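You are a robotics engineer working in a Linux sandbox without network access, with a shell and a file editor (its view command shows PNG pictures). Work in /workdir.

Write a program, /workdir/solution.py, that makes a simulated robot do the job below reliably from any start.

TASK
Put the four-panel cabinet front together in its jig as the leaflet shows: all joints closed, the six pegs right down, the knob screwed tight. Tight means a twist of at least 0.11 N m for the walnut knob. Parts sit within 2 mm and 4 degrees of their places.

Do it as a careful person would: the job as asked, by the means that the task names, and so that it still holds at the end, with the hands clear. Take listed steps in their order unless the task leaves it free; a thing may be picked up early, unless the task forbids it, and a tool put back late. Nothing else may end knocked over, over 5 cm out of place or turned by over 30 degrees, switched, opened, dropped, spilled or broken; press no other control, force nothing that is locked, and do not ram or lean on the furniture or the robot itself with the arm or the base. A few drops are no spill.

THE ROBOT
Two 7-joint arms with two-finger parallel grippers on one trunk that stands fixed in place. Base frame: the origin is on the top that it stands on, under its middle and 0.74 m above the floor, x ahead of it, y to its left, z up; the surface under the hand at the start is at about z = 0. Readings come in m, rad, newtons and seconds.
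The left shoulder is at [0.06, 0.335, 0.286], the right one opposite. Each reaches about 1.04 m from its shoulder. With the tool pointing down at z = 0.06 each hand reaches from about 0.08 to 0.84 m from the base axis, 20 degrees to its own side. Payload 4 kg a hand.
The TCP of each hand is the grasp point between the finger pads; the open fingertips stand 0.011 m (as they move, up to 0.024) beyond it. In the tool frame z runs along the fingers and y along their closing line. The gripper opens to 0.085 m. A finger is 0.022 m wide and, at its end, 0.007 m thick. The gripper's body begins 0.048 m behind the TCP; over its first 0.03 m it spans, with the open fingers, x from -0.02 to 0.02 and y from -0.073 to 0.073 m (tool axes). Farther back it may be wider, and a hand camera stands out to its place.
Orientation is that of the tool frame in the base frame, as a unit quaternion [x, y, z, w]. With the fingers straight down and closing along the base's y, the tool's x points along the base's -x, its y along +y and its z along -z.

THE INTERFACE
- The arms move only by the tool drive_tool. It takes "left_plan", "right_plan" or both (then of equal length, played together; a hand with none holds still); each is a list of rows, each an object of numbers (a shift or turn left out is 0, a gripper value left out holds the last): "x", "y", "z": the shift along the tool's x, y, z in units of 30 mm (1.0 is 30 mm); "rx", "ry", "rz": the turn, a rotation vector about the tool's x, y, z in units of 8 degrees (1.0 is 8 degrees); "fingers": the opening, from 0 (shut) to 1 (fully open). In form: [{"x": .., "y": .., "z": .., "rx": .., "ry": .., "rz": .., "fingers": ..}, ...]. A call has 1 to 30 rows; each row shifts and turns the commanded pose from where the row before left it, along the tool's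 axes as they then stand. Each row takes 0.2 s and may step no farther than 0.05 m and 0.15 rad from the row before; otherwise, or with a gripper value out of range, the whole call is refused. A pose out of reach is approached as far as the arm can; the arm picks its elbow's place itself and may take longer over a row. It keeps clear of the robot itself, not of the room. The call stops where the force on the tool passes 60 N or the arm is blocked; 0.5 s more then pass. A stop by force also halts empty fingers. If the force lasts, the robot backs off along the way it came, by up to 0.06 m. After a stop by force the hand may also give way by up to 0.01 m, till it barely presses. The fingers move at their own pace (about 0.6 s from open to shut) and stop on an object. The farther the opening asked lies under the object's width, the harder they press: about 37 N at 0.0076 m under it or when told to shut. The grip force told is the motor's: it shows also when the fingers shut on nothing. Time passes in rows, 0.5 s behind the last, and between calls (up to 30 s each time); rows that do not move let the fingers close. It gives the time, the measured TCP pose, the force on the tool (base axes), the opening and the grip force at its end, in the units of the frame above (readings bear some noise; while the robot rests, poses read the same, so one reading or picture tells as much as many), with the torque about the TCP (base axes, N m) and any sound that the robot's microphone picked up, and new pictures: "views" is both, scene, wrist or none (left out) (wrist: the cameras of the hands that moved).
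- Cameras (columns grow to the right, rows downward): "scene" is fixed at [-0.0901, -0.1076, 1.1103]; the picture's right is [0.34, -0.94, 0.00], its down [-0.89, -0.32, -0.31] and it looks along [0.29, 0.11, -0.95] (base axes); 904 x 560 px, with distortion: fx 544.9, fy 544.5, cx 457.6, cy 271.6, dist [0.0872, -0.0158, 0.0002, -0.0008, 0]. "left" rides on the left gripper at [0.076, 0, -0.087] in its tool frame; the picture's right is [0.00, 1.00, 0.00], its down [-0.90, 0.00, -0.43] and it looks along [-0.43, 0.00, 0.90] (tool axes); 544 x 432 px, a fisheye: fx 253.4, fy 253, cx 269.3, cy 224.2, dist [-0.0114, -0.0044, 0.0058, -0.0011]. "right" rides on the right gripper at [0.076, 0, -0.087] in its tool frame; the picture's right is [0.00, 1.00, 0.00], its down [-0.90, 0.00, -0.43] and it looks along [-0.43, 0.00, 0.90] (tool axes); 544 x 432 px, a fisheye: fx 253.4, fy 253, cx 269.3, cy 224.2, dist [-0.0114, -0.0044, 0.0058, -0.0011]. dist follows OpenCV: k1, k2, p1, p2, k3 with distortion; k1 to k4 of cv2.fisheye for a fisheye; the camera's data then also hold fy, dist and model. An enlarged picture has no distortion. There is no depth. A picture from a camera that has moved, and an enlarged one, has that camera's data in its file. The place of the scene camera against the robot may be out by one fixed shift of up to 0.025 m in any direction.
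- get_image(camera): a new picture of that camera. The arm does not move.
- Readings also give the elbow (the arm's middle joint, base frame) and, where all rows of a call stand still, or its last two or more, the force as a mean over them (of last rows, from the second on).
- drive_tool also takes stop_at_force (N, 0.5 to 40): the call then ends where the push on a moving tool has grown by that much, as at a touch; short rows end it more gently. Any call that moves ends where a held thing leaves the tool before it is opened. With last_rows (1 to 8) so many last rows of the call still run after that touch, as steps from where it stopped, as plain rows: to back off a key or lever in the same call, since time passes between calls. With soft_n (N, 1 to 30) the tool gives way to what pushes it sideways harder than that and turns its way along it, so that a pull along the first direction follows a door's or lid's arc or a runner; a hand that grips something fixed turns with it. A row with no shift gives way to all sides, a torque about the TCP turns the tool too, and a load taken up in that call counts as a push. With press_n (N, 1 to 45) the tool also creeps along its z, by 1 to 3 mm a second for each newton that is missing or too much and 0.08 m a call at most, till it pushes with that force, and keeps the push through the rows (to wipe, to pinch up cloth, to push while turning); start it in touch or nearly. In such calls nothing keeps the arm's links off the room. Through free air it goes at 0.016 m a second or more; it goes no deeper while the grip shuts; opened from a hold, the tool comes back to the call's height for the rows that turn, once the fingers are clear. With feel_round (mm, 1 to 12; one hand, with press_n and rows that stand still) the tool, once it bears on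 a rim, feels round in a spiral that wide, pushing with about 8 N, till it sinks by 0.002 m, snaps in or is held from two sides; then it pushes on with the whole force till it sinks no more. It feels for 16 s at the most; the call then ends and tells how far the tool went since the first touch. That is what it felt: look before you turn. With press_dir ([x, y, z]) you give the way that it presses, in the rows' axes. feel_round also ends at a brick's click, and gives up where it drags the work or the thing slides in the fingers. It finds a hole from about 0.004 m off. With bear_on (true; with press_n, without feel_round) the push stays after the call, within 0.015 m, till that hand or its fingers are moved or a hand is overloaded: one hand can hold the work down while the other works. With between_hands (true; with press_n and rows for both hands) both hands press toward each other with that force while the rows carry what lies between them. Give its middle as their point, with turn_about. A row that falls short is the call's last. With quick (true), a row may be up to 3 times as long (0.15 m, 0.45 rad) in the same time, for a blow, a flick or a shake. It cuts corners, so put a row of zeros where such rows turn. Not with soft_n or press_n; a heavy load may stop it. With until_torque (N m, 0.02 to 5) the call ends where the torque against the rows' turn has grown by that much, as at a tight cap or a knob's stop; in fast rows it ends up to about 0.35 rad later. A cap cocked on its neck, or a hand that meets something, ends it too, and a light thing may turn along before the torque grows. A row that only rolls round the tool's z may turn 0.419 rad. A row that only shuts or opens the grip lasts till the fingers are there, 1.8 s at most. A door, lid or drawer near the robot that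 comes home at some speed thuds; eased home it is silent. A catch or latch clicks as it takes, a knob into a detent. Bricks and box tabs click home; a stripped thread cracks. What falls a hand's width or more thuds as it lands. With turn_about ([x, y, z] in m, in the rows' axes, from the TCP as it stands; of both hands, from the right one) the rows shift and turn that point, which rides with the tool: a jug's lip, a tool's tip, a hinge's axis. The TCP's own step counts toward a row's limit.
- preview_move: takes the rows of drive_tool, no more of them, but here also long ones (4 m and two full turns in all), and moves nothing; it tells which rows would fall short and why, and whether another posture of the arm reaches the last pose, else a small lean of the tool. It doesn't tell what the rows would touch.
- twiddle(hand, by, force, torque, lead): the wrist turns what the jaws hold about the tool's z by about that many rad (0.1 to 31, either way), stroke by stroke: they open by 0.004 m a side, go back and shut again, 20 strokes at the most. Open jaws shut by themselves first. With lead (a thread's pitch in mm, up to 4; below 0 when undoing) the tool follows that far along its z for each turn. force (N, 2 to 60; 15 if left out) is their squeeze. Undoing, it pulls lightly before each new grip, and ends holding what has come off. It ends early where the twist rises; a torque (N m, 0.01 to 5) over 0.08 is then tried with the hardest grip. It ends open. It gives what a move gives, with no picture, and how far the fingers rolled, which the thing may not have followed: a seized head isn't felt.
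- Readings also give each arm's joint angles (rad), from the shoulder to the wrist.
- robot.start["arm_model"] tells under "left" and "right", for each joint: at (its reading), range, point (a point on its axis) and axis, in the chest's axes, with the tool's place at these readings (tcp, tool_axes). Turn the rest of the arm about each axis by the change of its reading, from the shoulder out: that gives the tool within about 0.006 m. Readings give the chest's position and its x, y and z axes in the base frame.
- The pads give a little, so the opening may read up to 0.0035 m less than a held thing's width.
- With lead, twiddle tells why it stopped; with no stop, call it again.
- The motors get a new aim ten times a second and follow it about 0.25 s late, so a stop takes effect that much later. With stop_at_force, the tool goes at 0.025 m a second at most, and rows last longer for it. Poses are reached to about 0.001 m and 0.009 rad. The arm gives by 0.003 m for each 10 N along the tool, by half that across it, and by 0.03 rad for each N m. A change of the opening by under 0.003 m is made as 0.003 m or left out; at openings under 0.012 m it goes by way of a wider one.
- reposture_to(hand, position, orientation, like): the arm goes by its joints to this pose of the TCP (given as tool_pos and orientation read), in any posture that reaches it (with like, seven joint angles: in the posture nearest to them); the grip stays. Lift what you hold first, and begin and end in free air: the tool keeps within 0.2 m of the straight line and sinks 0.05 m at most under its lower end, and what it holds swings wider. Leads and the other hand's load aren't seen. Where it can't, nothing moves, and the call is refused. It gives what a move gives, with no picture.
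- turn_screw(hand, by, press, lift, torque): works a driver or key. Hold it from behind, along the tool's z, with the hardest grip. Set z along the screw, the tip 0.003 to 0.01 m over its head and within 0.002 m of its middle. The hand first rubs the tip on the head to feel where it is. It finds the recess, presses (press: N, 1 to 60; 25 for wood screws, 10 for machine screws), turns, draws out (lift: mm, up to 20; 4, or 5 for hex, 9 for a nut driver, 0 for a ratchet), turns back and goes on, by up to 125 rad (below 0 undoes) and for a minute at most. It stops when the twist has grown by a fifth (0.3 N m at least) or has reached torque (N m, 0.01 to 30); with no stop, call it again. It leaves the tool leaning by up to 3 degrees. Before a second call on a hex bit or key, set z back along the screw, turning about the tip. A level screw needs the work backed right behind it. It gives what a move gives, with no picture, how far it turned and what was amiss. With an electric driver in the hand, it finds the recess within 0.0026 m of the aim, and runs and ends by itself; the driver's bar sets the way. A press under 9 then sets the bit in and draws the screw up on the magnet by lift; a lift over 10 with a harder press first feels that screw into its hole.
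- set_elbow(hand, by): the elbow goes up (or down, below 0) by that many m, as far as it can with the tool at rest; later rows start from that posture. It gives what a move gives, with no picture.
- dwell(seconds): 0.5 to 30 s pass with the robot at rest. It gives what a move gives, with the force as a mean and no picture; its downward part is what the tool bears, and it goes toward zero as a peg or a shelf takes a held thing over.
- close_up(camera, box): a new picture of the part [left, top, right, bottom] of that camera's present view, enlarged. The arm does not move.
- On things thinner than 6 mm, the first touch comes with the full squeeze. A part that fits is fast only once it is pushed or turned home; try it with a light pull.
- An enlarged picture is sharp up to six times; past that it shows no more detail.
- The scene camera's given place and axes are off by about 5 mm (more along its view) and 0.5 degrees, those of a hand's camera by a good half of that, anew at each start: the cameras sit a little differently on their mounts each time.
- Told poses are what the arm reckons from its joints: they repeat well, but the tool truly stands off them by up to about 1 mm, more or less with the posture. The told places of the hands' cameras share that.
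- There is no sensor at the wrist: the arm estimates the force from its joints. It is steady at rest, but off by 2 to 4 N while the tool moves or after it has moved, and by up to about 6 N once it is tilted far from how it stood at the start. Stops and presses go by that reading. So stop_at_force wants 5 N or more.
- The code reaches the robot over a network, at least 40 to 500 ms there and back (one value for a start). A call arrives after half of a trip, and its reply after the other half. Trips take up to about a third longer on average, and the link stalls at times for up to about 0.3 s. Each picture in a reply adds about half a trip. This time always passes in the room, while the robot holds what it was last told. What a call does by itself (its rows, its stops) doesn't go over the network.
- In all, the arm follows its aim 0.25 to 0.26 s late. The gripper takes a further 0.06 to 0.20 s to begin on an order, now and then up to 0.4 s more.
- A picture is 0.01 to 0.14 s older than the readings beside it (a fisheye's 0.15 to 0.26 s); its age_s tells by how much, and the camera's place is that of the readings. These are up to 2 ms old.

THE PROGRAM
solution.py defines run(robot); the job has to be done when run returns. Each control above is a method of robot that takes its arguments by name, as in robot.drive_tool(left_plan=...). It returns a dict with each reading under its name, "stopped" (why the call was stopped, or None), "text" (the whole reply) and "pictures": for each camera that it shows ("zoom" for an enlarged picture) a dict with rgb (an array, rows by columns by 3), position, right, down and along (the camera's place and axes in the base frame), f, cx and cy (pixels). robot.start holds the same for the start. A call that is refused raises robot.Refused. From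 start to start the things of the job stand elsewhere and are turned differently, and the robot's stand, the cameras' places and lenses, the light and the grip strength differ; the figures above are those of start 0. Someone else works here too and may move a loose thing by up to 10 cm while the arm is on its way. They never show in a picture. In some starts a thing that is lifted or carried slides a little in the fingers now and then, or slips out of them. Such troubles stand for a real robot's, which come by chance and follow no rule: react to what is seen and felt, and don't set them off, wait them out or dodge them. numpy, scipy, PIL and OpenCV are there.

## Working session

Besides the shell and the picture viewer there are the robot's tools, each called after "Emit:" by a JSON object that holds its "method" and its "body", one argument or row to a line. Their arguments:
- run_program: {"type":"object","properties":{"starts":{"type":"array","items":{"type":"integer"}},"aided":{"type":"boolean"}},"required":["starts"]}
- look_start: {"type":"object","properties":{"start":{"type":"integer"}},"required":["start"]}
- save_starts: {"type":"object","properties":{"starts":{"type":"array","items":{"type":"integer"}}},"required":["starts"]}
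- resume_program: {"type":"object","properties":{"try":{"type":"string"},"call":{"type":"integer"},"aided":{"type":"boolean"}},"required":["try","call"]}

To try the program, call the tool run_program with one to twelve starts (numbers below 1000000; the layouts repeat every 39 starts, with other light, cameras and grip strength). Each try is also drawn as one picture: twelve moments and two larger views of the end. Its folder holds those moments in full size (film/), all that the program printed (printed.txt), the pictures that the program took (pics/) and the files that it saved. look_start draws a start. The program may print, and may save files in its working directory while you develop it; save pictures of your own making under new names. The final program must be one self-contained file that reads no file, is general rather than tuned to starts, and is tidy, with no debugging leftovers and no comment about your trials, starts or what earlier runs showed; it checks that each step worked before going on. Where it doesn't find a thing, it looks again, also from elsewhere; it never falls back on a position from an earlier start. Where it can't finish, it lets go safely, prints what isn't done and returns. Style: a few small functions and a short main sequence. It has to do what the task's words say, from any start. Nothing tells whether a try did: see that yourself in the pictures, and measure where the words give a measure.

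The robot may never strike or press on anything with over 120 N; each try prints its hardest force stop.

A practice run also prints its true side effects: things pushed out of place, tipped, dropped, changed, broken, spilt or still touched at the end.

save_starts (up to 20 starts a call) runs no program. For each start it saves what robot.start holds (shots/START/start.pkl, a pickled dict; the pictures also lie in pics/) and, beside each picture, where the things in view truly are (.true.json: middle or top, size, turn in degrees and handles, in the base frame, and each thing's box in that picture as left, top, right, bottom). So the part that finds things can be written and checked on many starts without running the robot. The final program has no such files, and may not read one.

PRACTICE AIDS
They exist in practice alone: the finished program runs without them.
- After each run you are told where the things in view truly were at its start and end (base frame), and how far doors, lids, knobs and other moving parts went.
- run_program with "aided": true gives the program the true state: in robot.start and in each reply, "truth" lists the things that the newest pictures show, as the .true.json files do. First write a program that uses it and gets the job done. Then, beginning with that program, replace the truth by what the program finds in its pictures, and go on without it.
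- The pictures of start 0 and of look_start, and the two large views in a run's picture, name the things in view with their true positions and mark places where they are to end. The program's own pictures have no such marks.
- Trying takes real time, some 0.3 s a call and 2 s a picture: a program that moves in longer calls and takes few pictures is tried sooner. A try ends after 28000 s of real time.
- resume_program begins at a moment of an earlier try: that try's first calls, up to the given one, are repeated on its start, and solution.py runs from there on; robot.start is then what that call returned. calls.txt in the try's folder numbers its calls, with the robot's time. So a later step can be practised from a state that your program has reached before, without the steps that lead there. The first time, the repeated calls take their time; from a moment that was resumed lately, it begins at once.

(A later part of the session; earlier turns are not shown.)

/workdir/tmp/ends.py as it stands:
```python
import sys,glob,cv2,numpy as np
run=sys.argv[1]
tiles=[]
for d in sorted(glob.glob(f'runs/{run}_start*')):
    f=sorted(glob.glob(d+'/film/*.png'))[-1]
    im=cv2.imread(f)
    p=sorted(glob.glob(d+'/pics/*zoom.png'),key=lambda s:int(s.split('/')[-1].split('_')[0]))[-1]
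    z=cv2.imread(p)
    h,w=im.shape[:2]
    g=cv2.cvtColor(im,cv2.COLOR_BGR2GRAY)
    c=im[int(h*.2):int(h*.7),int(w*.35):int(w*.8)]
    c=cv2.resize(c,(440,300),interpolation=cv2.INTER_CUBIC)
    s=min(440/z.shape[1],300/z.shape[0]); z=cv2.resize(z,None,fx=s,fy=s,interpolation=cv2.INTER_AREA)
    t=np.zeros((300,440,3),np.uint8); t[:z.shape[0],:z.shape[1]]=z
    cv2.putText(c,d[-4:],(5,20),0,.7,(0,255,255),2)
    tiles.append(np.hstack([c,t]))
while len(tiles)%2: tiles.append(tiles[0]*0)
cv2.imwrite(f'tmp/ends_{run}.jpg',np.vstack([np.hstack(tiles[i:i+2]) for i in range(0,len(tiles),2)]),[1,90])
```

View /workdir/tmp/ends_034.jpg

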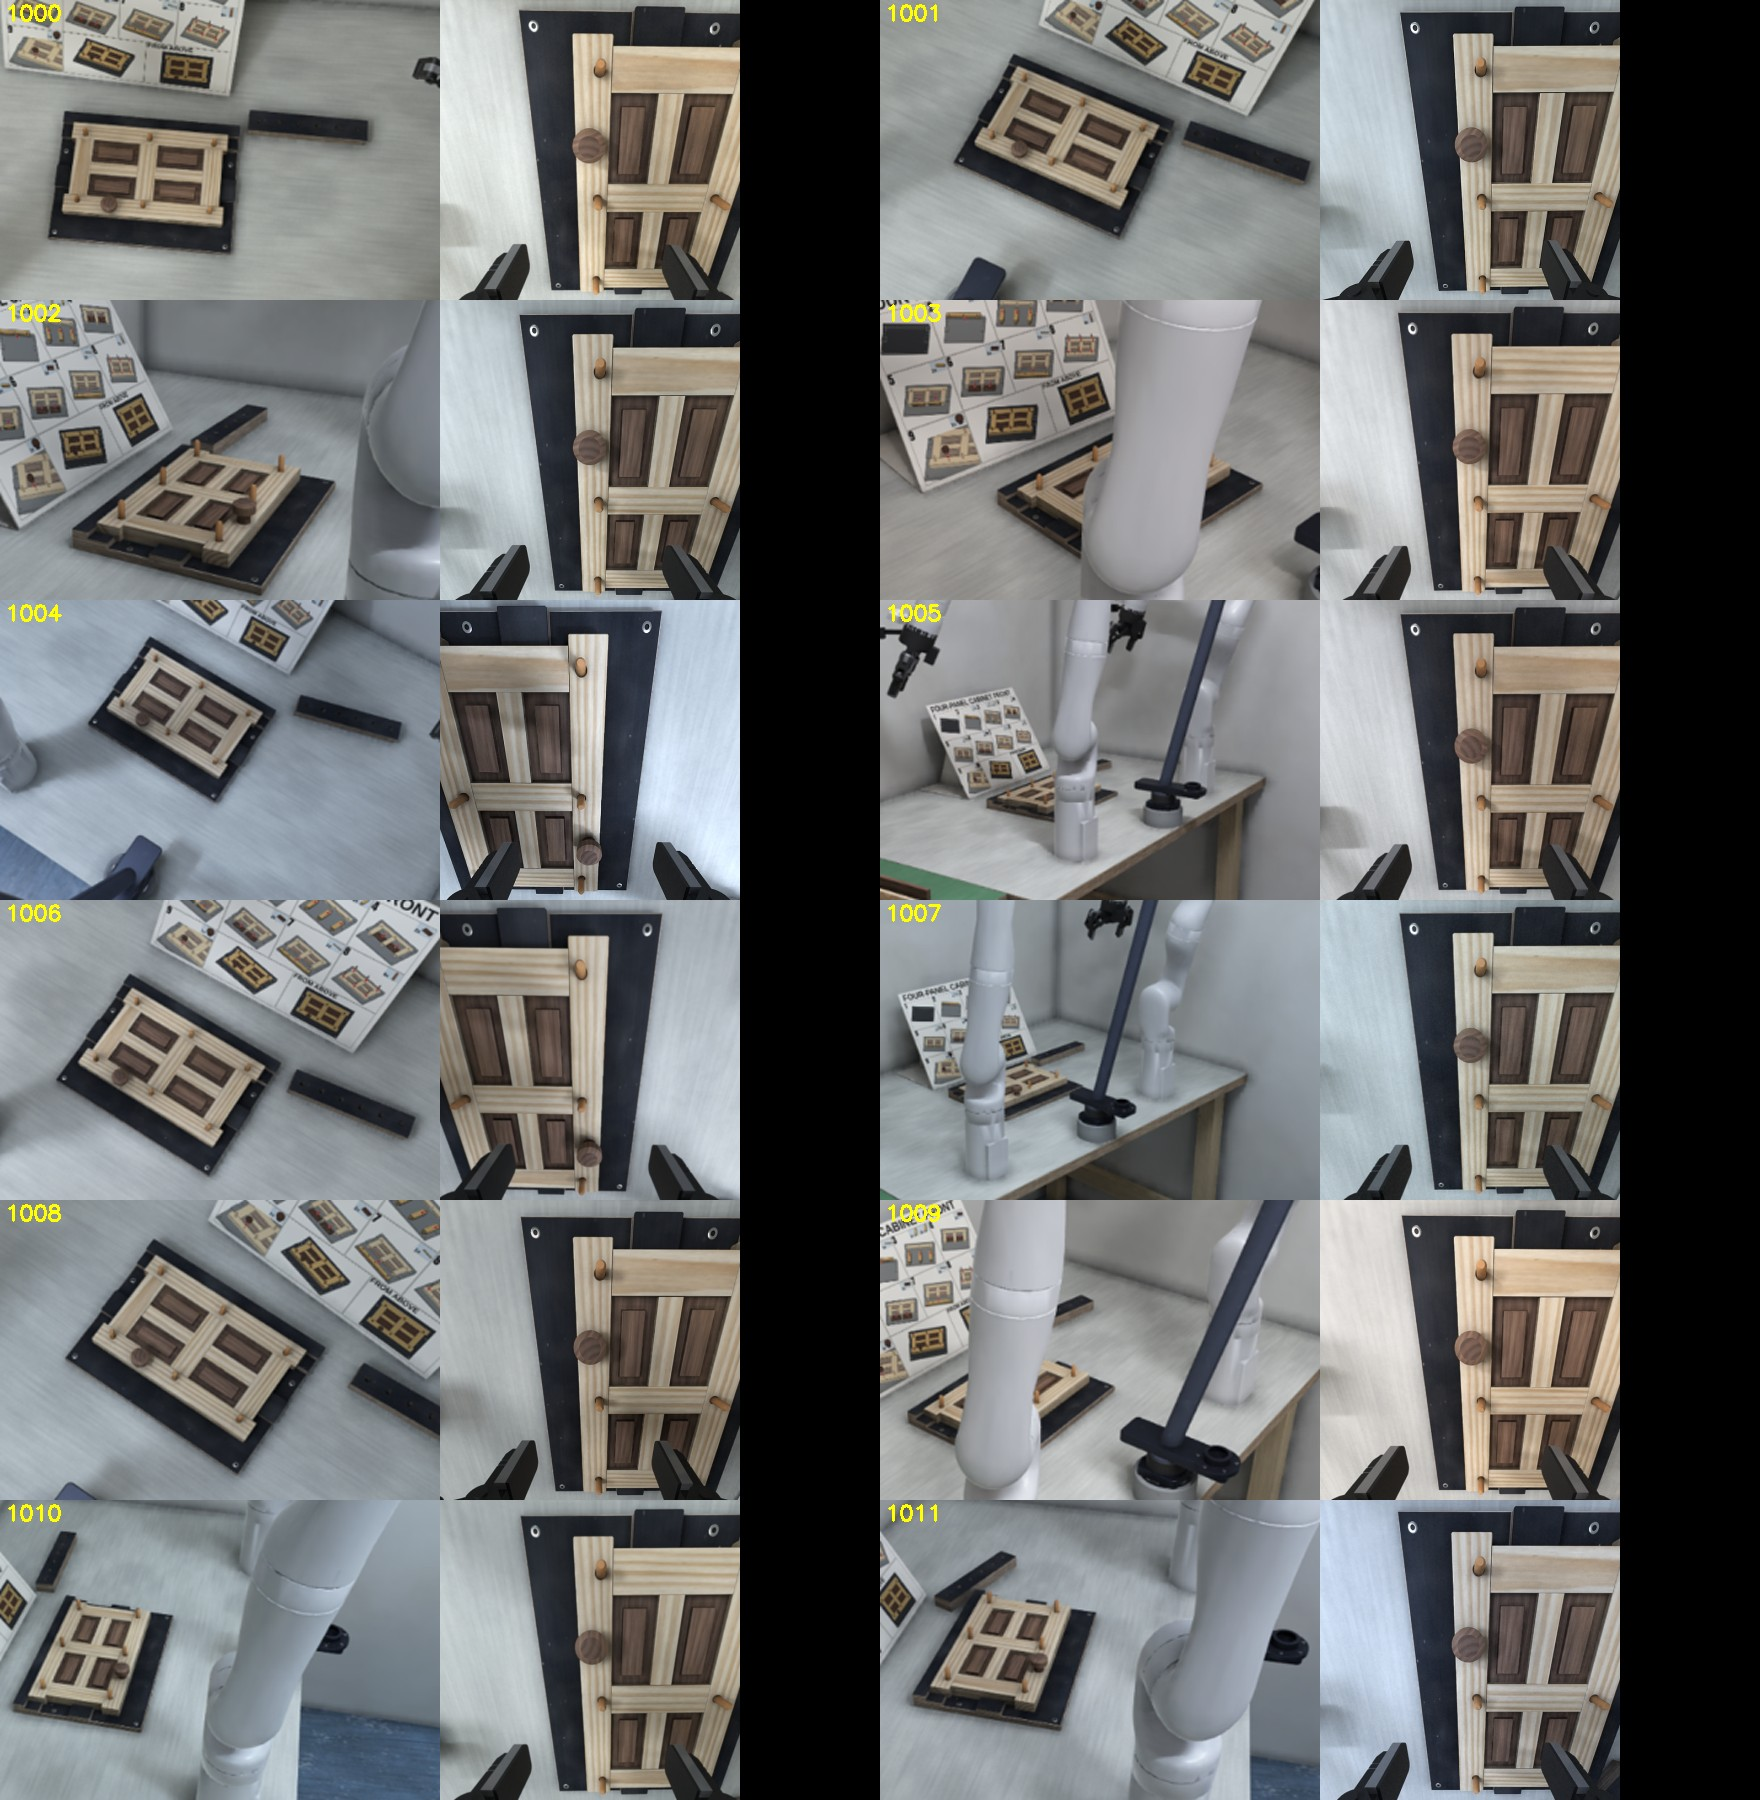

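Emit:
{"method": "run_program", "body": {
  "starts": [1012,1013,1014,1015,1016,1017,1018,1019,1020,1021,1022,1023]
}}

```text
start 1012: the program ran to its end; ended at 1117 s after 448 calls; force stops 0; side effects: none; picture: runs/035_start1012/film.png
truly, at the start (base frame, m): plain stile middle [0.137, 0.197, 0.01], turned 11.0 degrees; knob stile middle [0.362, 0.28, 0.014], turned -4.0 degrees; end rail middle [0.225, 0.355, 0.01], turned -84.0 degrees; double-grooved rail middle [0.461, 0.41, 0.01], turned -172.0 degrees; end rail middle [0.293, 0.471, 0.01], turned 131.0 degrees; muntin bar middle [0.514, -0.481, 0.01], turned 116.0 degrees; raised panel middle [0.346, -0.235, 0.01], turned -105.0 degrees; raised panel middle [0.153, -0.176, 0.01], turned -78.0 degrees; muntin bar middle [0.546, -0.376, 0.01], turned -178.0 degrees; raised panel middle [0.345, -0.353, 0.01], turned -98.0 degrees; raised panel middle [0.157, -0.321, 0.01], turned -101.0 degrees; draw peg middle [0.448, -0.217, 0.029], turned -93.0 degrees; draw peg middle [0.446, -0.252, 0.029], turned -93.0 degrees; draw peg middle [0.444, -0.287, 0.029], turned -93.0 degrees; draw peg middle [0.443, -0.322, 0.029], turned -93.0 degrees; draw peg middle [0.441, -0.357, 0.029], turned -93.0 degrees
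truly, at the end (base frame, m): plain stile middle [0.422, 0.002, 0.022], turned -90.0 degrees; knob stile middle [0.285, 0.002, 0.026], turned 90.0 degrees; end rail middle [0.353, -0.112, 0.022], turned 90.0 degrees; double-grooved rail middle [0.353, 0.002, 0.022], turned 90.0 degrees; end rail middle [0.354, 0.116, 0.022], turned -90.0 degrees; muntin bar middle [0.353, 0.059, 0.022], turned -90.0 degrees; raised panel middle [0.384, 0.059, 0.022], turned -90.0 degrees; raised panel middle [0.321, 0.059, 0.022], turned -90.0 degrees; muntin bar middle [0.353, -0.055, 0.022], turned -89.0 degrees; raised panel middle [0.385, -0.055, 0.022], turned -89.0 degrees; raised panel middle [0.321, -0.055, 0.022], turned -90.0 degrees; draw peg middle [0.416, -0.112, 0.035], turned -101.0 degrees; draw peg middle [0.416, 0.002, 0.035], turned -59.0 degrees; draw peg middle [0.416, 0.116, 0.035], turned -34.0 degrees; draw peg middle [0.29, 0.116, 0.035], turned -34.0 degrees; draw peg middle [0.29, 0.002, 0.035], turned -32.0 degrees
The cabinet front is together.

start 1013: the program ran to its end; ended at 1044 s after 460 calls; force stops 0; side effects: none; picture: runs/035_start1013/film.png
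truly, at the start (base frame, m): plain stile middle [0.284, 0.209, 0.01], turned -5.0 degrees; knob stile middle [0.373, 0.277, 0.014], turned 0.0 degrees; end rail middle [0.479, 0.426, 0.01], turned -103.0 degrees; double-grooved rail middle [0.432, 0.357, 0.01], turned 90.0 degrees; end rail middle [0.264, 0.39, 0.01], turned -21.0 degrees; muntin bar middle [0.096, -0.149, 0.01], turned 113.0 degrees; raised panel middle [0.332, -0.233, 0.01], turned -90.0 degrees; raised panel middle [0.229, -0.251, 0.01], turned -90.0 degrees; muntin bar middle [0.483, -0.411, 0.01], turned -108.0 degrees; raised panel middle [0.33, -0.368, 0.01], turned -90.0 degrees; raised panel middle [0.208, -0.388, 0.01], turned -113.0 degrees; draw peg middle [0.42, -0.198, 0.029], turned -94.0 degrees; draw peg middle [0.418, -0.233, 0.029], turned -94.0 degrees; draw peg middle [0.415, -0.268, 0.029], turned -94.0 degrees; draw peg middle [0.413, -0.303, 0.029], turned -94.0 degrees; draw peg middle [0.411, -0.338, 0.029], turned -94.0 degrees
truly, at the end (base frame, m): plain stile middle [0.422, 0.002, 0.022], turned -90.0 degrees; knob stile middle [0.285, 0.002, 0.026], turned 90.0 degrees; end rail middle [0.354, 0.115, 0.022], turned -90.0 degrees; double-grooved rail middle [0.353, 0.002, 0.022], turned 90.0 degrees; end rail middle [0.353, -0.112, 0.022], turned 90.0 degrees; muntin bar middle [0.353, -0.055, 0.022], turned 90.0 degrees; raised panel middle [0.385, 0.059, 0.022], turned -90.0 degrees; raised panel middle [0.322, 0.058, 0.022], turned -90.0 degrees; muntin bar middle [0.354, 0.058, 0.022], turned -90.0 degrees; raised panel middle [0.384, -0.055, 0.022], turned 90.0 degrees; raised panel middle [0.321, -0.056, 0.022], turned -90.0 degrees; draw peg middle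 [0.417, -0.112, 0.035], turned -79.0 degrees; draw peg middle [0.417, 0.002, 0.035], turned -90.0 degrees; draw peg middle [0.417, 0.116, 0.035], turned -34.0 degrees; draw peg middle [0.29, 0.116, 0.035], turned -34.0 degrees; draw peg middle [0.291, 0.001, 0.035], turned -33.0 degrees
the middle rail was not between the fingers; trying again
The cabinet front is together.

start 1014: the program ran to its end; ended at 1098 s after 466 calls; force stops 0; side effects: none; picture: runs/035_start1014/film.png
truly, at the start (base frame, m): plain stile middle [0.487, 0.14, 0.01], turned -94.0 degrees; knob stile middle [0.589, 0.383, 0.014], turned -107.0 degrees; end rail middle [0.263, 0.485, 0.01], turned -107.0 degrees; double-grooved rail middle [0.178, 0.229, 0.01], turned 155.0 degrees; end rail middle [0.392, 0.544, 0.01], turned 0.0 degrees; muntin bar middle [0.409, -0.178, 0.01], turned -93.0 degrees; raised panel middle [0.346, -0.189, 0.01], turned -95.0 degrees; raised panel middle [0.178, -0.073, 0.01], turned -84.0 degrees; muntin bar middle [0.126, -0.21, 0.01], turned -138.0 degrees; raised panel middle [0.337, -0.306, 0.01], turned -103.0 degrees; raised panel middle [0.238, -0.32, 0.01], turned -123.0 degrees; draw peg middle [0.468, -0.175, 0.029], turned -93.0 degrees; draw peg middle [0.467, -0.21, 0.029], turned -93.0 degrees; draw peg middle [0.465, -0.245, 0.029], turned -93.0 degrees; draw peg middle [0.463, -0.28, 0.029], turned -93.0 degrees; draw peg middle [0.462, -0.315, 0.029], turned -93.0 degrees
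truly, at the end (base frame, m): plain stile middle [0.422, 0.052, 0.022], turned -90.0 degrees; knob stile middle [0.285, 0.053, 0.026], turned 90.0 degrees; end rail middle [0.353, -0.061, 0.022], turned 90.0 degrees; double-grooved rail middle [0.353, 0.053, 0.022], turned 90.0 degrees; end rail middle [0.353, 0.166, 0.022], turned -90.0 degrees; muntin bar middle [0.353, 0.109, 0.022], turned -90.0 degrees; raised panel middle [0.384, -0.004, 0.022], turned -90.0 degrees; raised panel middle [0.384, 0.109, 0.022], turned -90.0 degrees; muntin bar middle [0.353, -0.004, 0.022], turned 90.0 degrees; raised panel middle [0.321, 0.109, 0.022], turned -90.0 degrees; raised panel middle [0.321, -0.004, 0.022], turned -90.0 degrees; draw peg middle [0.416, -0.062, 0.035], turned -99.0 degrees; draw peg middle [0.416, 0.052, 0.035], turned -56.0 degrees; draw peg middle [0.416, 0.166, 0.035], turned -34.0 degrees; draw peg middle [0.29, 0.166, 0.035], turned -34.0 degrees; draw peg middle [0.29, 0.053, 0.035], turned -34.0 degrees
the knob was not between the fingers; trying again
The cabinet front is together.

start 1015: the program ran to its end; ended at 1126 s after 482 calls; force stops 0; side effects: none; picture: runs/035_start1015/film.png
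truly, at the start (base frame, m): plain stile middle [0.488, 0.078, 0.01], turned -91.0 degrees; knob stile middle [0.185, 0.205, 0.014], turned -2.0 degrees; end rail middle [0.318, 0.312, 0.01], turned -89.0 degrees; double-grooved rail middle [0.487, 0.374, 0.01], turned 150.0 degrees; end rail middle [0.319, 0.435, 0.01], turned 166.0 degrees; muntin bar middle [0.483, -0.487, 0.01], turned -38.0 degrees; raised panel middle [0.346, -0.244, 0.01], turned -94.0 degrees; raised panel middle [0.144, -0.176, 0.01], turned -62.0 degrees; muntin bar middle [0.303, -0.531, 0.01], turned -141.0 degrees; raised panel middle [0.341, -0.358, 0.01], turned -99.0 degrees; raised panel middle [0.199, -0.396, 0.01], turned -76.0 degrees; draw peg middle [0.421, -0.204, 0.029], turned -89.0 degrees; draw peg middle [0.422, -0.239, 0.029], turned -89.0 degrees; draw peg middle [0.422, -0.274, 0.029], turned -89.0 degrees; draw peg middle [0.423, -0.309, 0.029], turned -89.0 degrees; draw peg middle [0.423, -0.344, 0.029], turned -89.0 degrees
truly, at the end (base frame, m): plain stile middle [0.422, 0.002, 0.022], turned -90.0 degrees; knob stile middle [0.285, 0.002, 0.026], turned 90.0 degrees; end rail middle [0.354, 0.116, 0.022], turned -90.0 degrees; double-grooved rail middle [0.353, 0.002, 0.022], turned 90.0 degrees; end rail middle [0.353, -0.112, 0.022], turned 90.0 degrees; muntin bar middle [0.353, 0.059, 0.022], turned 90.0 degrees; raised panel middle [0.385, 0.059, 0.022], turned -90.0 degrees; raised panel middle [0.322, 0.059, 0.022], turned -90.0 degrees; muntin bar middle [0.353, -0.055, 0.022], turned -90.0 degrees; raised panel middle [0.384, -0.055, 0.022], turned -90.0 degrees; raised panel middle [0.321, -0.056, 0.022], turned -90.0 degrees; draw peg middle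 [0.417, -0.112, 0.035], turned -102.0 degrees; draw peg middle [0.417, 0.002, 0.035], turned -58.0 degrees; draw peg middle [0.417, 0.116, 0.035], turned -33.0 degrees; draw peg middle [0.291, 0.116, 0.035], turned 11.0 degrees; draw peg middle [0.29, 0.002, 0.035], turned -24.0 degrees
the plain stile slipped out of the fingers; trying again
the plain stile slipped out of the fingers; trying again
The cabinet front is together.

start 1016: the program ran to its end; ended at 1138 s after 472 calls; force stops 0; side effects: none; picture: runs/035_start1016/film.png
truly, at the start (base frame, m): plain stile middle [0.187, 0.135, 0.01], turned -163.0 degrees; knob stile middle [0.504, 0.203, 0.014], turned -179.0 degrees; end rail middle [0.485, 0.325, 0.01], turned -152.0 degrees; double-grooved rail middle [0.426, 0.141, 0.01], turned -99.0 degrees; end rail middle [0.251, 0.321, 0.01], turned -12.0 degrees; muntin bar middle [0.487, -0.605, 0.01], turned -96.0 degrees; raised panel middle [0.326, -0.323, 0.01], turned -87.0 degrees; raised panel middle [0.207, -0.341, 0.01], turned -68.0 degrees; muntin bar middle [0.22, -0.562, 0.01], turned 24.0 degrees; raised panel middle [0.333, -0.455, 0.01], turned -87.0 degrees; raised panel middle [0.228, -0.466, 0.01], turned -98.0 degrees; draw peg middle [0.409, -0.329, 0.029], turned -90.0 degrees; draw peg middle [0.409, -0.364, 0.029], turned -90.0 degrees; draw peg middle [0.409, -0.399, 0.029], turned -90.0 degrees; draw peg middle [0.409, -0.434, 0.029], turned -90.0 degrees; draw peg middle [0.409, -0.469, 0.029], turned -90.0 degrees
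truly, at the end (base frame, m): plain stile middle [0.422, -0.098, 0.022], turned -90.0 degrees; knob stile middle [0.285, -0.098, 0.026], turned 90.0 degrees; end rail middle [0.354, 0.016, 0.022], turned -90.0 degrees; double-grooved rail middle [0.353, -0.098, 0.022], turned -90.0 degrees; end rail middle [0.353, -0.212, 0.022], turned 90.0 degrees; muntin bar middle [0.353, -0.155, 0.022], turned -90.0 degrees; raised panel middle [0.385, -0.155, 0.022], turned 90.0 degrees; raised panel middle [0.321, -0.155, 0.022], turned 90.0 degrees; muntin bar middle [0.353, -0.041, 0.022], turned 90.0 degrees; raised panel middle [0.384, -0.042, 0.022], turned 90.0 degrees; raised panel middle [0.321, -0.041, 0.022], turned 90.0 degrees; draw peg middle [0.416, -0.212, 0.035], turned -57.0 degrees; draw peg middle [0.417, -0.098, 0.035], turned -57.0 degrees; draw peg middle [0.417, 0.015, 0.035], turned -57.0 degrees; draw peg middle [0.291, 0.016, 0.035], turned 33.0 degrees; draw peg middle [0.291, -0.098, 0.035], turned -10.0 degrees
the knob is not tight; trying again
the knob or something else was in the way of the fingers; trying again
The cabinet front is together.

start 1017: the program ran to its end; ended at 1026 s after 446 calls; force stops 0; side effects: none; picture: runs/035_start1017/film.png
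truly, at the start (base frame, m): plain stile middle [0.296, 0.304, 0.01], turned 3.0 degrees; knob stile middle [0.28, 0.365, 0.014], turned 0.0 degrees; end rail middle [0.331, 0.449, 0.01], turned 90.0 degrees; double-grooved rail middle [0.496, 0.572, 0.01], turned 156.0 degrees; end rail middle [0.197, 0.536, 0.01], turned -166.0 degrees; muntin bar middle [0.135, -0.074, 0.01], turned -109.0 degrees; raised panel middle [0.332, -0.127, 0.01], turned -87.0 degrees; raised panel middle [0.258, -0.132, 0.01], turned -93.0 degrees; muntin bar middle [0.291, -0.415, 0.01], turned 122.0 degrees; raised panel middle [0.336, -0.269, 0.01], turned -89.0 degrees; raised panel middle [0.233, -0.303, 0.01], turned -91.0 degrees; draw peg middle [0.435, -0.155, 0.029], turned -98.0 degrees; draw peg middle [0.431, -0.19, 0.029], turned -98.0 degrees; draw peg middle [0.426, -0.224, 0.029], turned -98.0 degrees; draw peg middle [0.421, -0.259, 0.029], turned -98.0 degrees; draw peg middle [0.416, -0.294, 0.029], turned -98.0 degrees
truly, at the end (base frame, m): plain stile middle [0.422, 0.102, 0.022], turned -90.0 degrees; knob stile middle [0.285, 0.102, 0.026], turned 90.0 degrees; end rail middle [0.354, 0.216, 0.022], turned -90.0 degrees; double-grooved rail middle [0.354, 0.102, 0.022], turned 90.0 degrees; end rail middle [0.353, -0.012, 0.022], turned 90.0 degrees; muntin bar middle [0.353, 0.159, 0.022], turned -90.0 degrees; raised panel middle [0.384, 0.045, 0.022], turned -90.0 degrees; raised panel middle [0.384, 0.159, 0.022], turned -90.0 degrees; muntin bar middle [0.353, 0.045, 0.022], turned 90.0 degrees; raised panel middle [0.321, 0.159, 0.022], turned -90.0 degrees; raised panel middle [0.321, 0.045, 0.022], turned -90.0 degrees; draw peg middle [0.416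, -0.012, 0.035], turned -101.0 degrees; draw peg middle [0.416, 0.102, 0.035], turned -56.0 degrees; draw peg middle [0.417, 0.216, 0.035], turned -56.0 degrees; draw peg middle [0.291, 0.216, 0.035], turned -34.0 degrees; draw peg middle [0.291, 0.102, 0.035], turned -32.0 degrees
The cabinet front is together.

start 1018: the program ran to its end; ended at 1085 s after 459 calls; force stops 0; side effects: none; picture: runs/035_start1018/film.png
truly, at the start (base frame, m): plain stile middle [0.381, 0.099, 0.01], turned 0.0 degrees; knob stile middle [0.429, 0.177, 0.014], turned -2.0 degrees; end rail middle [0.185, 0.214, 0.01], turned -118.0 degrees; double-grooved rail middle [0.527, 0.316, 0.01], turned -39.0 degrees; end rail middle [0.319, 0.389, 0.01], turned 22.0 degrees; muntin bar middle [0.54, -0.372, 0.01], turned 45.0 degrees; raised panel middle [0.338, -0.342, 0.01], turned -84.0 degrees; raised panel middle [0.202, -0.345, 0.01], turned -97.0 degrees; muntin bar middle [0.509, -0.595, 0.01], turned -25.0 degrees; raised panel middle [0.337, -0.463, 0.01], turned -90.0 degrees; raised panel middle [0.183, -0.478, 0.01], turned -95.0 degrees; draw peg middle [0.427, -0.317, 0.029], turned -92.0 degrees; draw peg middle [0.426, -0.352, 0.029], turned -92.0 degrees; draw peg middle [0.425, -0.387, 0.029], turned -92.0 degrees; draw peg middle [0.424, -0.422, 0.029], turned -92.0 degrees; draw peg middle [0.423, -0.457, 0.029], turned -92.0 degrees
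truly, at the end (base frame, m): plain stile middle [0.422, -0.098, 0.022], turned -90.0 degrees; knob stile middle [0.285, -0.098, 0.026], turned 90.0 degrees; end rail middle [0.353, -0.212, 0.022], turned 90.0 degrees; double-grooved rail middle [0.353, -0.098, 0.022], turned -90.0 degrees; end rail middle [0.353, 0.016, 0.022], turned -90.0 degrees; muntin bar middle [0.353, -0.155, 0.022], turned -90.0 degrees; raised panel middle [0.384, -0.155, 0.022], turned 90.0 degrees; raised panel middle [0.321, -0.156, 0.022], turned -90.0 degrees; muntin bar middle [0.353, -0.041, 0.022], turned 90.0 degrees; raised panel middle [0.385, -0.041, 0.022], turned 90.0 degrees; raised panel middle [0.322, -0.042, 0.022], turned 90.0 degrees; draw peg middle [0.417, -0.212, 0.035], turned -56.0 degrees; draw peg middle [0.416, -0.098, 0.035], turned -56.0 degrees; draw peg middle [0.416, 0.016, 0.035], turned -56.0 degrees; draw peg middle [0.29, 0.016, 0.035], turned -32.0 degrees; draw peg middle [0.29, -0.098, 0.035], turned 12.0 degrees
the panel or something else was in the way of the fingers; trying again
The cabinet front is together.

start 1019: the program ran to its end; ended at 1147 s after 465 calls; force stops 0; side effects: none; picture: runs/035_start1019/film.png
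truly, at the start (base frame, m): plain stile middle [0.34, 0.223, 0.01], turned -1.0 degrees; knob stile middle [0.391, 0.281, 0.014], turned -2.0 degrees; end rail middle [0.305, 0.363, 0.01], turned -88.0 degrees; double-grooved rail middle [0.408, 0.445, 0.01], turned -89.0 degrees; end rail middle [0.163, 0.408, 0.01], turned 170.0 degrees; muntin bar middle [0.583, -0.471, 0.01], turned -163.0 degrees; raised panel middle [0.346, -0.252, 0.01], turned -83.0 degrees; raised panel middle [0.146, -0.143, 0.01], turned -67.0 degrees; muntin bar middle [0.459, -0.467, 0.01], turned -148.0 degrees; raised panel middle [0.327, -0.366, 0.01], turned -89.0 degrees; raised panel middle [0.22, -0.4, 0.01], turned -127.0 degrees; draw peg middle [0.467, -0.204, 0.029], turned -96.0 degrees; draw peg middle [0.463, -0.239, 0.029], turned -96.0 degrees; draw peg middle [0.459, -0.273, 0.029], turned -96.0 degrees; draw peg middle [0.456, -0.308, 0.029], turned -96.0 degrees; draw peg middle [0.452, -0.343, 0.029], turned -96.0 degrees
truly, at the end (base frame, m): plain stile middle [0.422, 0.002, 0.022], turned -90.0 degrees; knob stile middle [0.285, 0.001, 0.026], turned 90.0 degrees; end rail middle [0.354, 0.116, 0.022], turned -90.0 degrees; double-grooved rail middle [0.353, 0.002, 0.022], turned -90.0 degrees; end rail middle [0.353, -0.112, 0.022], turned 90.0 degrees; muntin bar middle [0.353, -0.055, 0.022], turned -90.0 degrees; raised panel middle [0.385, 0.059, 0.022], turned -91.0 degrees; raised panel middle [0.322, 0.058, 0.022], turned -90.0 degrees; muntin bar middle [0.353, 0.059, 0.022], turned -90.0 degrees; raised panel middle [0.384, -0.055, 0.022], turned 90.0 degrees; raised panel middle [0.321, -0.055, 0.022], turned -90.0 degrees; draw peg middle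 [0.416, -0.112, 0.035], turned -101.0 degrees; draw peg middle [0.416, 0.002, 0.035], turned -96.0 degrees; draw peg middle [0.416, 0.116, 0.035], turned -33.0 degrees; draw peg middle [0.291, 0.116, 0.035], turned -34.0 degrees; draw peg middle [0.291, 0.001, 0.035], turned -34.0 degrees
the end rail or something else was in the way of the fingers; trying again
The cabinet front is together.

start 1020: the program ran to its end; ended at 1141 s after 466 calls; force stops 0; side effects: none; picture: runs/035_start1020/film.png
truly, at the start (base frame, m): plain stile middle [0.361, 0.236, 0.01], turned 9.0 degrees; knob stile middle [0.295, 0.329, 0.014], turned 2.0 degrees; end rail middle [0.251, 0.504, 0.01], turned 102.0 degrees; double-grooved rail middle [0.552, 0.403, 0.01], turned 162.0 degrees; end rail middle [0.222, 0.421, 0.01], turned -74.0 degrees; muntin bar middle [0.404, -0.258, 0.01], turned -86.0 degrees; raised panel middle [0.343, -0.246, 0.01], turned -92.0 degrees; raised panel middle [0.166, -0.248, 0.01], turned -119.0 degrees; muntin bar middle [0.597, -0.394, 0.01], turned -111.0 degrees; raised panel middle [0.337, -0.356, 0.01], turned -90.0 degrees; raised panel middle [0.205, -0.393, 0.01], turned -94.0 degrees; draw peg middle [0.455, -0.213, 0.029], turned -90.0 degrees; draw peg middle [0.455, -0.248, 0.029], turned -90.0 degrees; draw peg middle [0.455, -0.283, 0.029], turned -90.0 degrees; draw peg middle [0.455, -0.318, 0.029], turned -90.0 degrees; draw peg middle [0.455, -0.353, 0.029], turned -90.0 degrees
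truly, at the end (base frame, m): plain stile middle [0.422, 0.002, 0.022], turned -90.0 degrees; knob stile middle [0.285, 0.002, 0.026], turned 90.0 degrees; end rail middle [0.354, 0.116, 0.022], turned -90.0 degrees; double-grooved rail middle [0.353, 0.002, 0.022], turned 90.0 degrees; end rail middle [0.353, -0.112, 0.022], turned 90.0 degrees; muntin bar middle [0.353, 0.059, 0.022], turned -90.0 degrees; raised panel middle [0.385, 0.059, 0.022], turned -90.0 degrees; raised panel middle [0.321, 0.059, 0.022], turned -90.0 degrees; muntin bar middle [0.353, -0.055, 0.022], turned 90.0 degrees; raised panel middle [0.384, -0.055, 0.022], turned 90.0 degrees; raised panel middle [0.321, -0.055, 0.022], turned 90.0 degrees; draw peg middle [0.416, -0.112, 0.035], turned -101.0 degrees; draw peg middle [0.416, 0.002, 0.035], turned -56.0 degrees; draw peg middle [0.416, 0.116, 0.035], turned -34.0 degrees; draw peg middle [0.291, 0.117, 0.035], turned -34.0 degrees; draw peg middle [0.29, 0.002, 0.035], turned -32.0 degrees
The cabinet front is together.

start 1021: the program ran to its end; ended at 1170 s after 506 calls; force stops 0; side effects: none; picture: runs/035_start1021/film.png
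truly, at the start (base frame, m): plain stile middle [0.391, 0.202, 0.01], turned -1.0 degrees; knob stile middle [0.411, 0.274, 0.014], turned -1.0 degrees; end rail middle [0.178, 0.466, 0.01], turned 103.0 degrees; double-grooved rail middle [0.576, 0.365, 0.01], turned 123.0 degrees; end rail middle [0.442, 0.411, 0.01], turned 178.0 degrees; muntin bar middle [0.12, -0.034, 0.01], turned -11.0 degrees; raised panel middle [0.403, -0.23, 0.01], turned -74.0 degrees; raised panel middle [0.166, -0.248, 0.01], turned -82.0 degrees; muntin bar middle [0.649, -0.345, 0.01], turned -144.0 degrees; raised panel middle [0.357, -0.362, 0.01], turned -100.0 degrees; raised panel middle [0.19, -0.374, 0.01], turned -113.0 degrees; draw peg middle [0.499, -0.117, 0.029], turned -96.0 degrees; draw peg middle [0.495, -0.151, 0.029], turned -96.0 degrees; draw peg middle [0.491, -0.186, 0.029], turned -96.0 degrees; draw peg middle [0.487, -0.221, 0.029], turned -96.0 degrees; draw peg middle [0.484, -0.256, 0.029], turned -96.0 degrees
truly, at the end (base frame, m): plain stile middle [0.422, 0.002, 0.022], turned -90.0 degrees; knob stile middle [0.285, 0.002, 0.026], turned 90.0 degrees; end rail middle [0.353, -0.112, 0.022], turned 90.0 degrees; double-grooved rail middle [0.353, 0.002, 0.022], turned 90.0 degrees; end rail middle [0.354, 0.116, 0.022], turned -90.0 degrees; muntin bar middle [0.353, 0.059, 0.022], turned 90.0 degrees; raised panel middle [0.385, -0.055, 0.022], turned 90.0 degrees; raised panel middle [0.322, 0.058, 0.022], turned -90.0 degrees; muntin bar middle [0.353, -0.055, 0.022], turned -89.0 degrees; raised panel middle [0.386, 0.059, 0.022], turned -90.0 degrees; raised panel middle [0.322, -0.056, 0.022], turned -90.0 degrees; draw peg middle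 [0.417, -0.112, 0.035], turned -101.0 degrees; draw peg middle [0.417, 0.002, 0.035], turned -90.0 degrees; draw peg middle [0.417, 0.116, 0.035], turned -59.0 degrees; draw peg middle [0.291, 0.116, 0.035], turned -56.0 degrees; draw peg middle [0.29, 0.002, 0.035], turned -53.0 degrees
the end rail slipped out of the fingers; trying again
the muntin slipped out of the fingers; trying again
The cabinet front is together.

start 1022: the program ran to its end; ended at 1055 s after 448 calls; force stops 0; side effects: none; picture: runs/035_start1022/film.png
truly, at the start (base frame, m): plain stile middle [0.329, 0.298, 0.01], turned 0.0 degrees; knob stile middle [0.298, 0.366, 0.014], turned 179.0 degrees; end rail middle [0.131, 0.442, 0.01], turned -104.0 degrees; double-grooved rail middle [0.571, 0.429, 0.01], turned 88.0 degrees; end rail middle [0.418, 0.573, 0.01], turned -71.0 degrees; muntin bar middle [0.168, -0.031, 0.01], turned 120.0 degrees; raised panel middle [0.325, -0.147, 0.01], turned -95.0 degrees; raised panel middle [0.165, -0.141, 0.01], turned -88.0 degrees; muntin bar middle [0.45, -0.365, 0.01], turned 7.0 degrees; raised panel middle [0.335, -0.269, 0.01], turned -89.0 degrees; raised panel middle [0.171, -0.284, 0.01], turned -94.0 degrees; draw peg middle [0.424, -0.138, 0.029], turned -68.0 degrees; draw peg middle [0.437, -0.171, 0.029], turned -68.0 degrees; draw peg middle [0.45, -0.203, 0.029], turned -68.0 degrees; draw peg middle [0.464, -0.235, 0.029], turned -68.0 degrees; draw peg middle [0.477, -0.268, 0.029], turned -68.0 degrees
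truly, at the end (base frame, m): plain stile middle [0.422, 0.102, 0.022], turned -90.0 degrees; knob stile middle [0.285, 0.102, 0.026], turned 90.0 degrees; end rail middle [0.353, -0.012, 0.022], turned 90.0 degrees; double-grooved rail middle [0.354, 0.102, 0.022], turned 90.0 degrees; end rail middle [0.354, 0.216, 0.022], turned -90.0 degrees; muntin bar middle [0.354, 0.159, 0.022], turned 90.0 degrees; raised panel middle [0.385, 0.045, 0.022], turned -90.0 degrees; raised panel middle [0.385, 0.159, 0.022], turned -90.0 degrees; muntin bar middle [0.353, 0.045, 0.022], turned 90.0 degrees; raised panel middle [0.321, 0.159, 0.022], turned -90.0 degrees; raised panel middle [0.321, 0.045, 0.022], turned -90.0 degrees; draw peg middle [0.416, -0.012, 0.035], turned -56.0 degrees; draw peg middle [0.417, 0.102, 0.035], turned -33.0 degrees; draw peg middle [0.417, 0.216, 0.035], turned -34.0 degrees; draw peg middle [0.291, 0.216, 0.035], turned -33.0 degrees; draw peg middle [0.29, 0.102, 0.035], turned -33.0 degrees
The cabinet front is together.

start 1023: the program ran to its end; ended at 1171 s after 444 calls; force stops 0; side effects: none; picture: runs/035_start1023/film.png
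truly, at the start (base frame, m): plain stile middle [0.36, 0.103, 0.01], turned 1.0 degrees; knob stile middle [0.358, 0.172, 0.014], turned 2.0 degrees; end rail middle [0.117, 0.207, 0.01], turned -122.0 degrees; double-grooved rail middle [0.483, 0.262, 0.01], turned -99.0 degrees; end rail middle [0.274, 0.357, 0.01], turned 86.0 degrees; muntin bar middle [0.405, -0.324, 0.01], turned -98.0 degrees; raised panel middle [0.341, -0.349, 0.01], turned -88.0 degrees; raised panel middle [0.117, -0.223, 0.01], turned -102.0 degrees; muntin bar middle [0.616, -0.404, 0.01], turned -106.0 degrees; raised panel middle [0.327, -0.468, 0.01], turned -83.0 degrees; raised panel middle [0.218, -0.473, 0.01], turned -90.0 degrees; draw peg middle [0.47, -0.312, 0.029], turned -91.0 degrees; draw peg middle [0.469, -0.347, 0.029], turned -91.0 degrees; draw peg middle [0.469, -0.382, 0.029], turned -91.0 degrees; draw peg middle [0.468, -0.417, 0.029], turned -91.0 degrees; draw peg middle [0.467, -0.452, 0.029], turned -91.0 degrees
truly, at the end (base frame, m): plain stile middle [0.422, -0.098, 0.022], turned -90.0 degrees; knob stile middle [0.285, -0.099, 0.026], turned 90.0 degrees; end rail middle [0.353, -0.212, 0.022], turned 90.0 degrees; double-grooved rail middle [0.353, -0.098, 0.022], turned -90.0 degrees; end rail middle [0.353, 0.016, 0.022], turned -90.0 degrees; muntin bar middle [0.353, -0.041, 0.022], turned -90.0 degrees; raised panel middle [0.384, -0.155, 0.022], turned 90.0 degrees; raised panel middle [0.321, -0.155, 0.022], turned -90.0 degrees; muntin bar middle [0.353, -0.155, 0.022], turned -90.0 degrees; raised panel middle [0.384, -0.041, 0.022], turned 90.0 degrees; raised panel middle [0.321, -0.041, 0.022], turned 90.0 degrees; draw peg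 middle [0.416, -0.212, 0.035], turned -56.0 degrees; draw peg middle [0.416, -0.098, 0.035], turned -57.0 degrees; draw peg middle [0.416, 0.016, 0.035], turned -57.0 degrees; draw peg middle [0.29, 0.015, 0.035], turned -34.0 degrees; draw peg middle [0.29, -0.099, 0.035], turned 11.0 degrees
The cabinet front is together.
```

```bash
cd /workdir && cmp solution.py tmp/solution_034.py && python3 tmp/ends.py 035 && tail -52 runs/035_start1016/calls.txt | tr '\n' ';' ; echo; ls runs/035_start1016/pics | grep png | sort -n | tail -14; ls runs/035_start1016/film
```

```text
421 814.0 s drive_tool;422 815.2 s drive_tool;423 817.5 s drive_tool;424 821.6 s drive_tool;425 821.6 s close_up;426 822.8 s drive_tool;427 826.3 s drive_tool;428 889.1 s twiddle;429 890.8 s twiddle;430 893.0 s drive_tool;431 903.0 s reposture_to;432 903.9 s drive_tool;433 905.3 s drive_tool;434 907.1 s drive_tool;435 910.5 s drive_tool;436 913.1 s drive_tool;437 913.8 s drive_tool;438 915.3 s drive_tool;439 916.9 s drive_tool;440 919.0 s drive_tool;441 920.3 s drive_tool;442 920.4 s get_image;443 922.5 s drive_tool;444 922.6 s get_image;445 924.2 s drive_tool;446 924.3 s close_up;447 926.1 s drive_tool;448 926.1 s close_up;449 927.6 s drive_tool;450 929.3 s drive_tool;451 930.3 s drive_tool;452 932.0 s drive_tool;453 932.7 s drive_tool;454 932.8 s close_up;455 934.1 s drive_tool;456 937.9 s drive_tool;457 1000.8 s twiddle;458 1072.3 s twiddle;459 1111.4 s twiddle;460 1113.2 s drive_tool;461 1117.8 s drive_tool;462 1119.3 s drive_tool;463 1121.0 s drive_tool;464 1124.4 s drive_tool;465 1125.8 s drive_tool;466 1127.4 s drive_tool;467 1128.8 s drive_tool;468 1130.6 s drive_tool;469 1132.8 s drive_tool;470 1134.3 s drive_tool;471 1134.3 s close_up;472 1138.5 s drive_tool;
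418_zoom.png
424_zoom.png
435_zoom.png
441_zoom.png
451_zoom.png
458_zoom.png
468_zoom.png
474_zoom.png
492_right.png
494_right.png
496_zoom.png
498_zoom.png
504_zoom.png
525_zoom.png
00_0s.png
01_43s.png
02_95s.png
03_125s.png
04_179s.png
05_256s.png
06_355s.png
07_492s.png
08_673s.png
09_789s.png
10_1001s.png
11_1138s.png
```

View /workdir/tmp/ends_035.jpg

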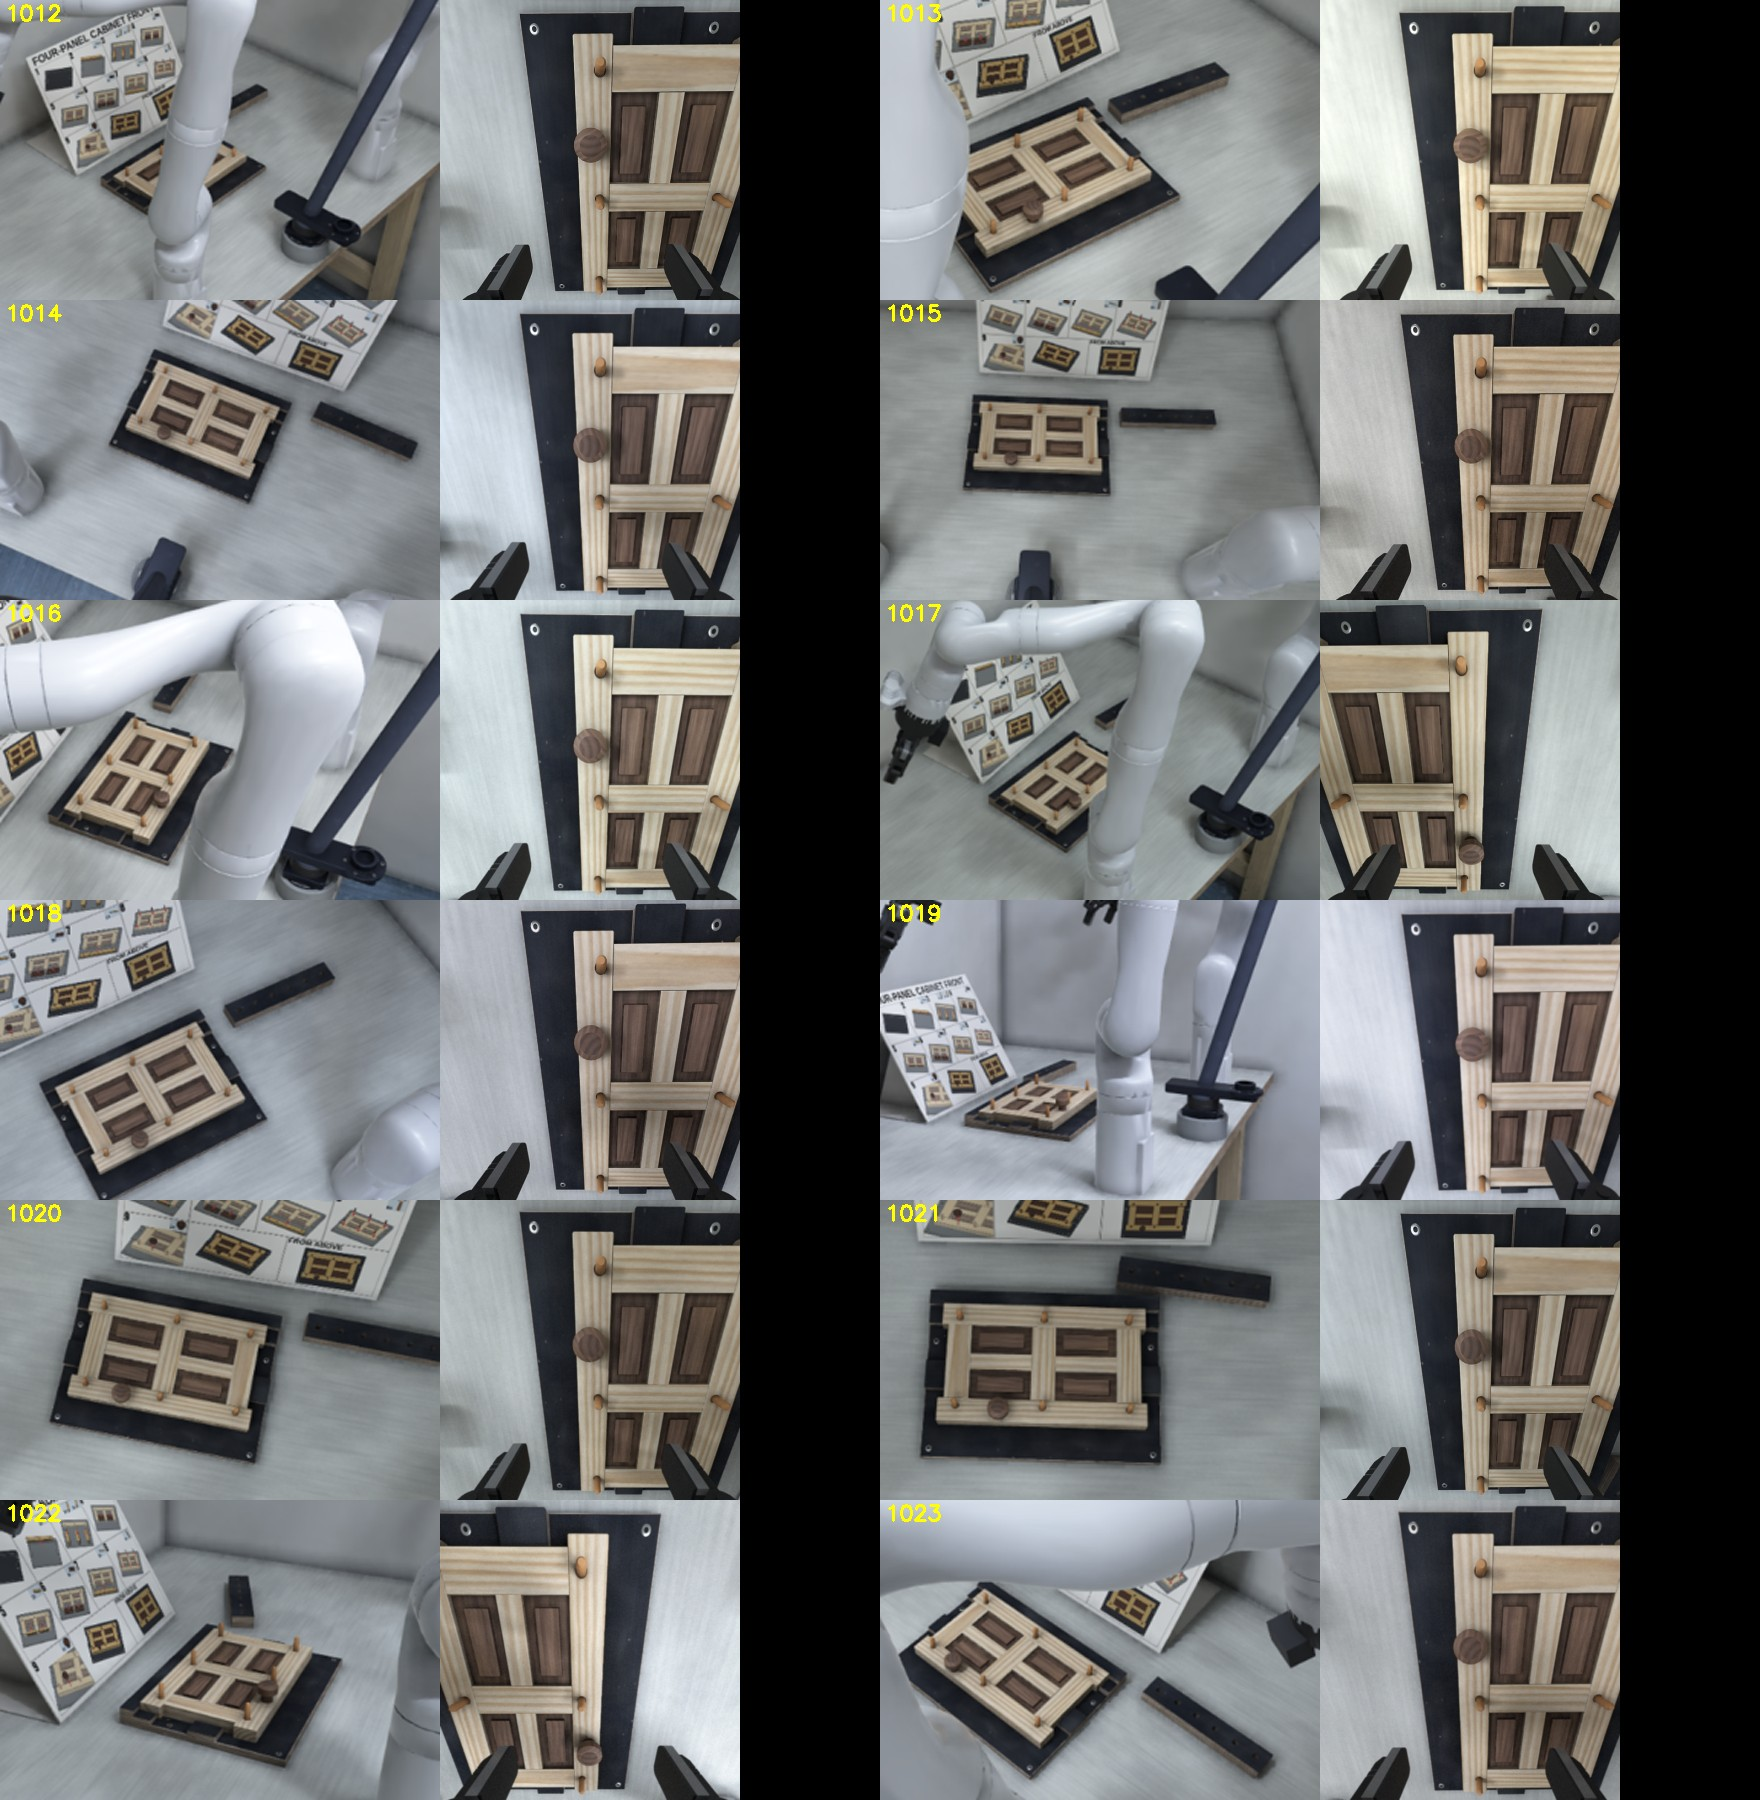

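```bash
cd /workdir && python3 - <<'E'
import cv2,numpy as np
d='runs/035_start1016/pics/'
t=[]
for n in ['468_zoom','474_zoom','492_right','494_right','496_zoom','498_zoom','504_zoom','525_zoom']:
    z=cv2.imread(d+n+'.png'); s=min(440/z.shape[1],400/z.shape[0]); z=cv2.resize(z,None,fx=s,fy=s,interpolation=cv2.INTER_AREA)
    c=np.zeros((400,440,3),np.uint8); c[:z.shape[0],:z.shape[1]]=z; cv2.putText(c,n,(5,20),0,.6,(0,255,255),2); t.append(c)
cv2.imwrite('tmp/k1016.jpg',np.vstack([np.hstack(t[:4]),np.hstack(t[4:])]))
E
```

```text
(no output)
```

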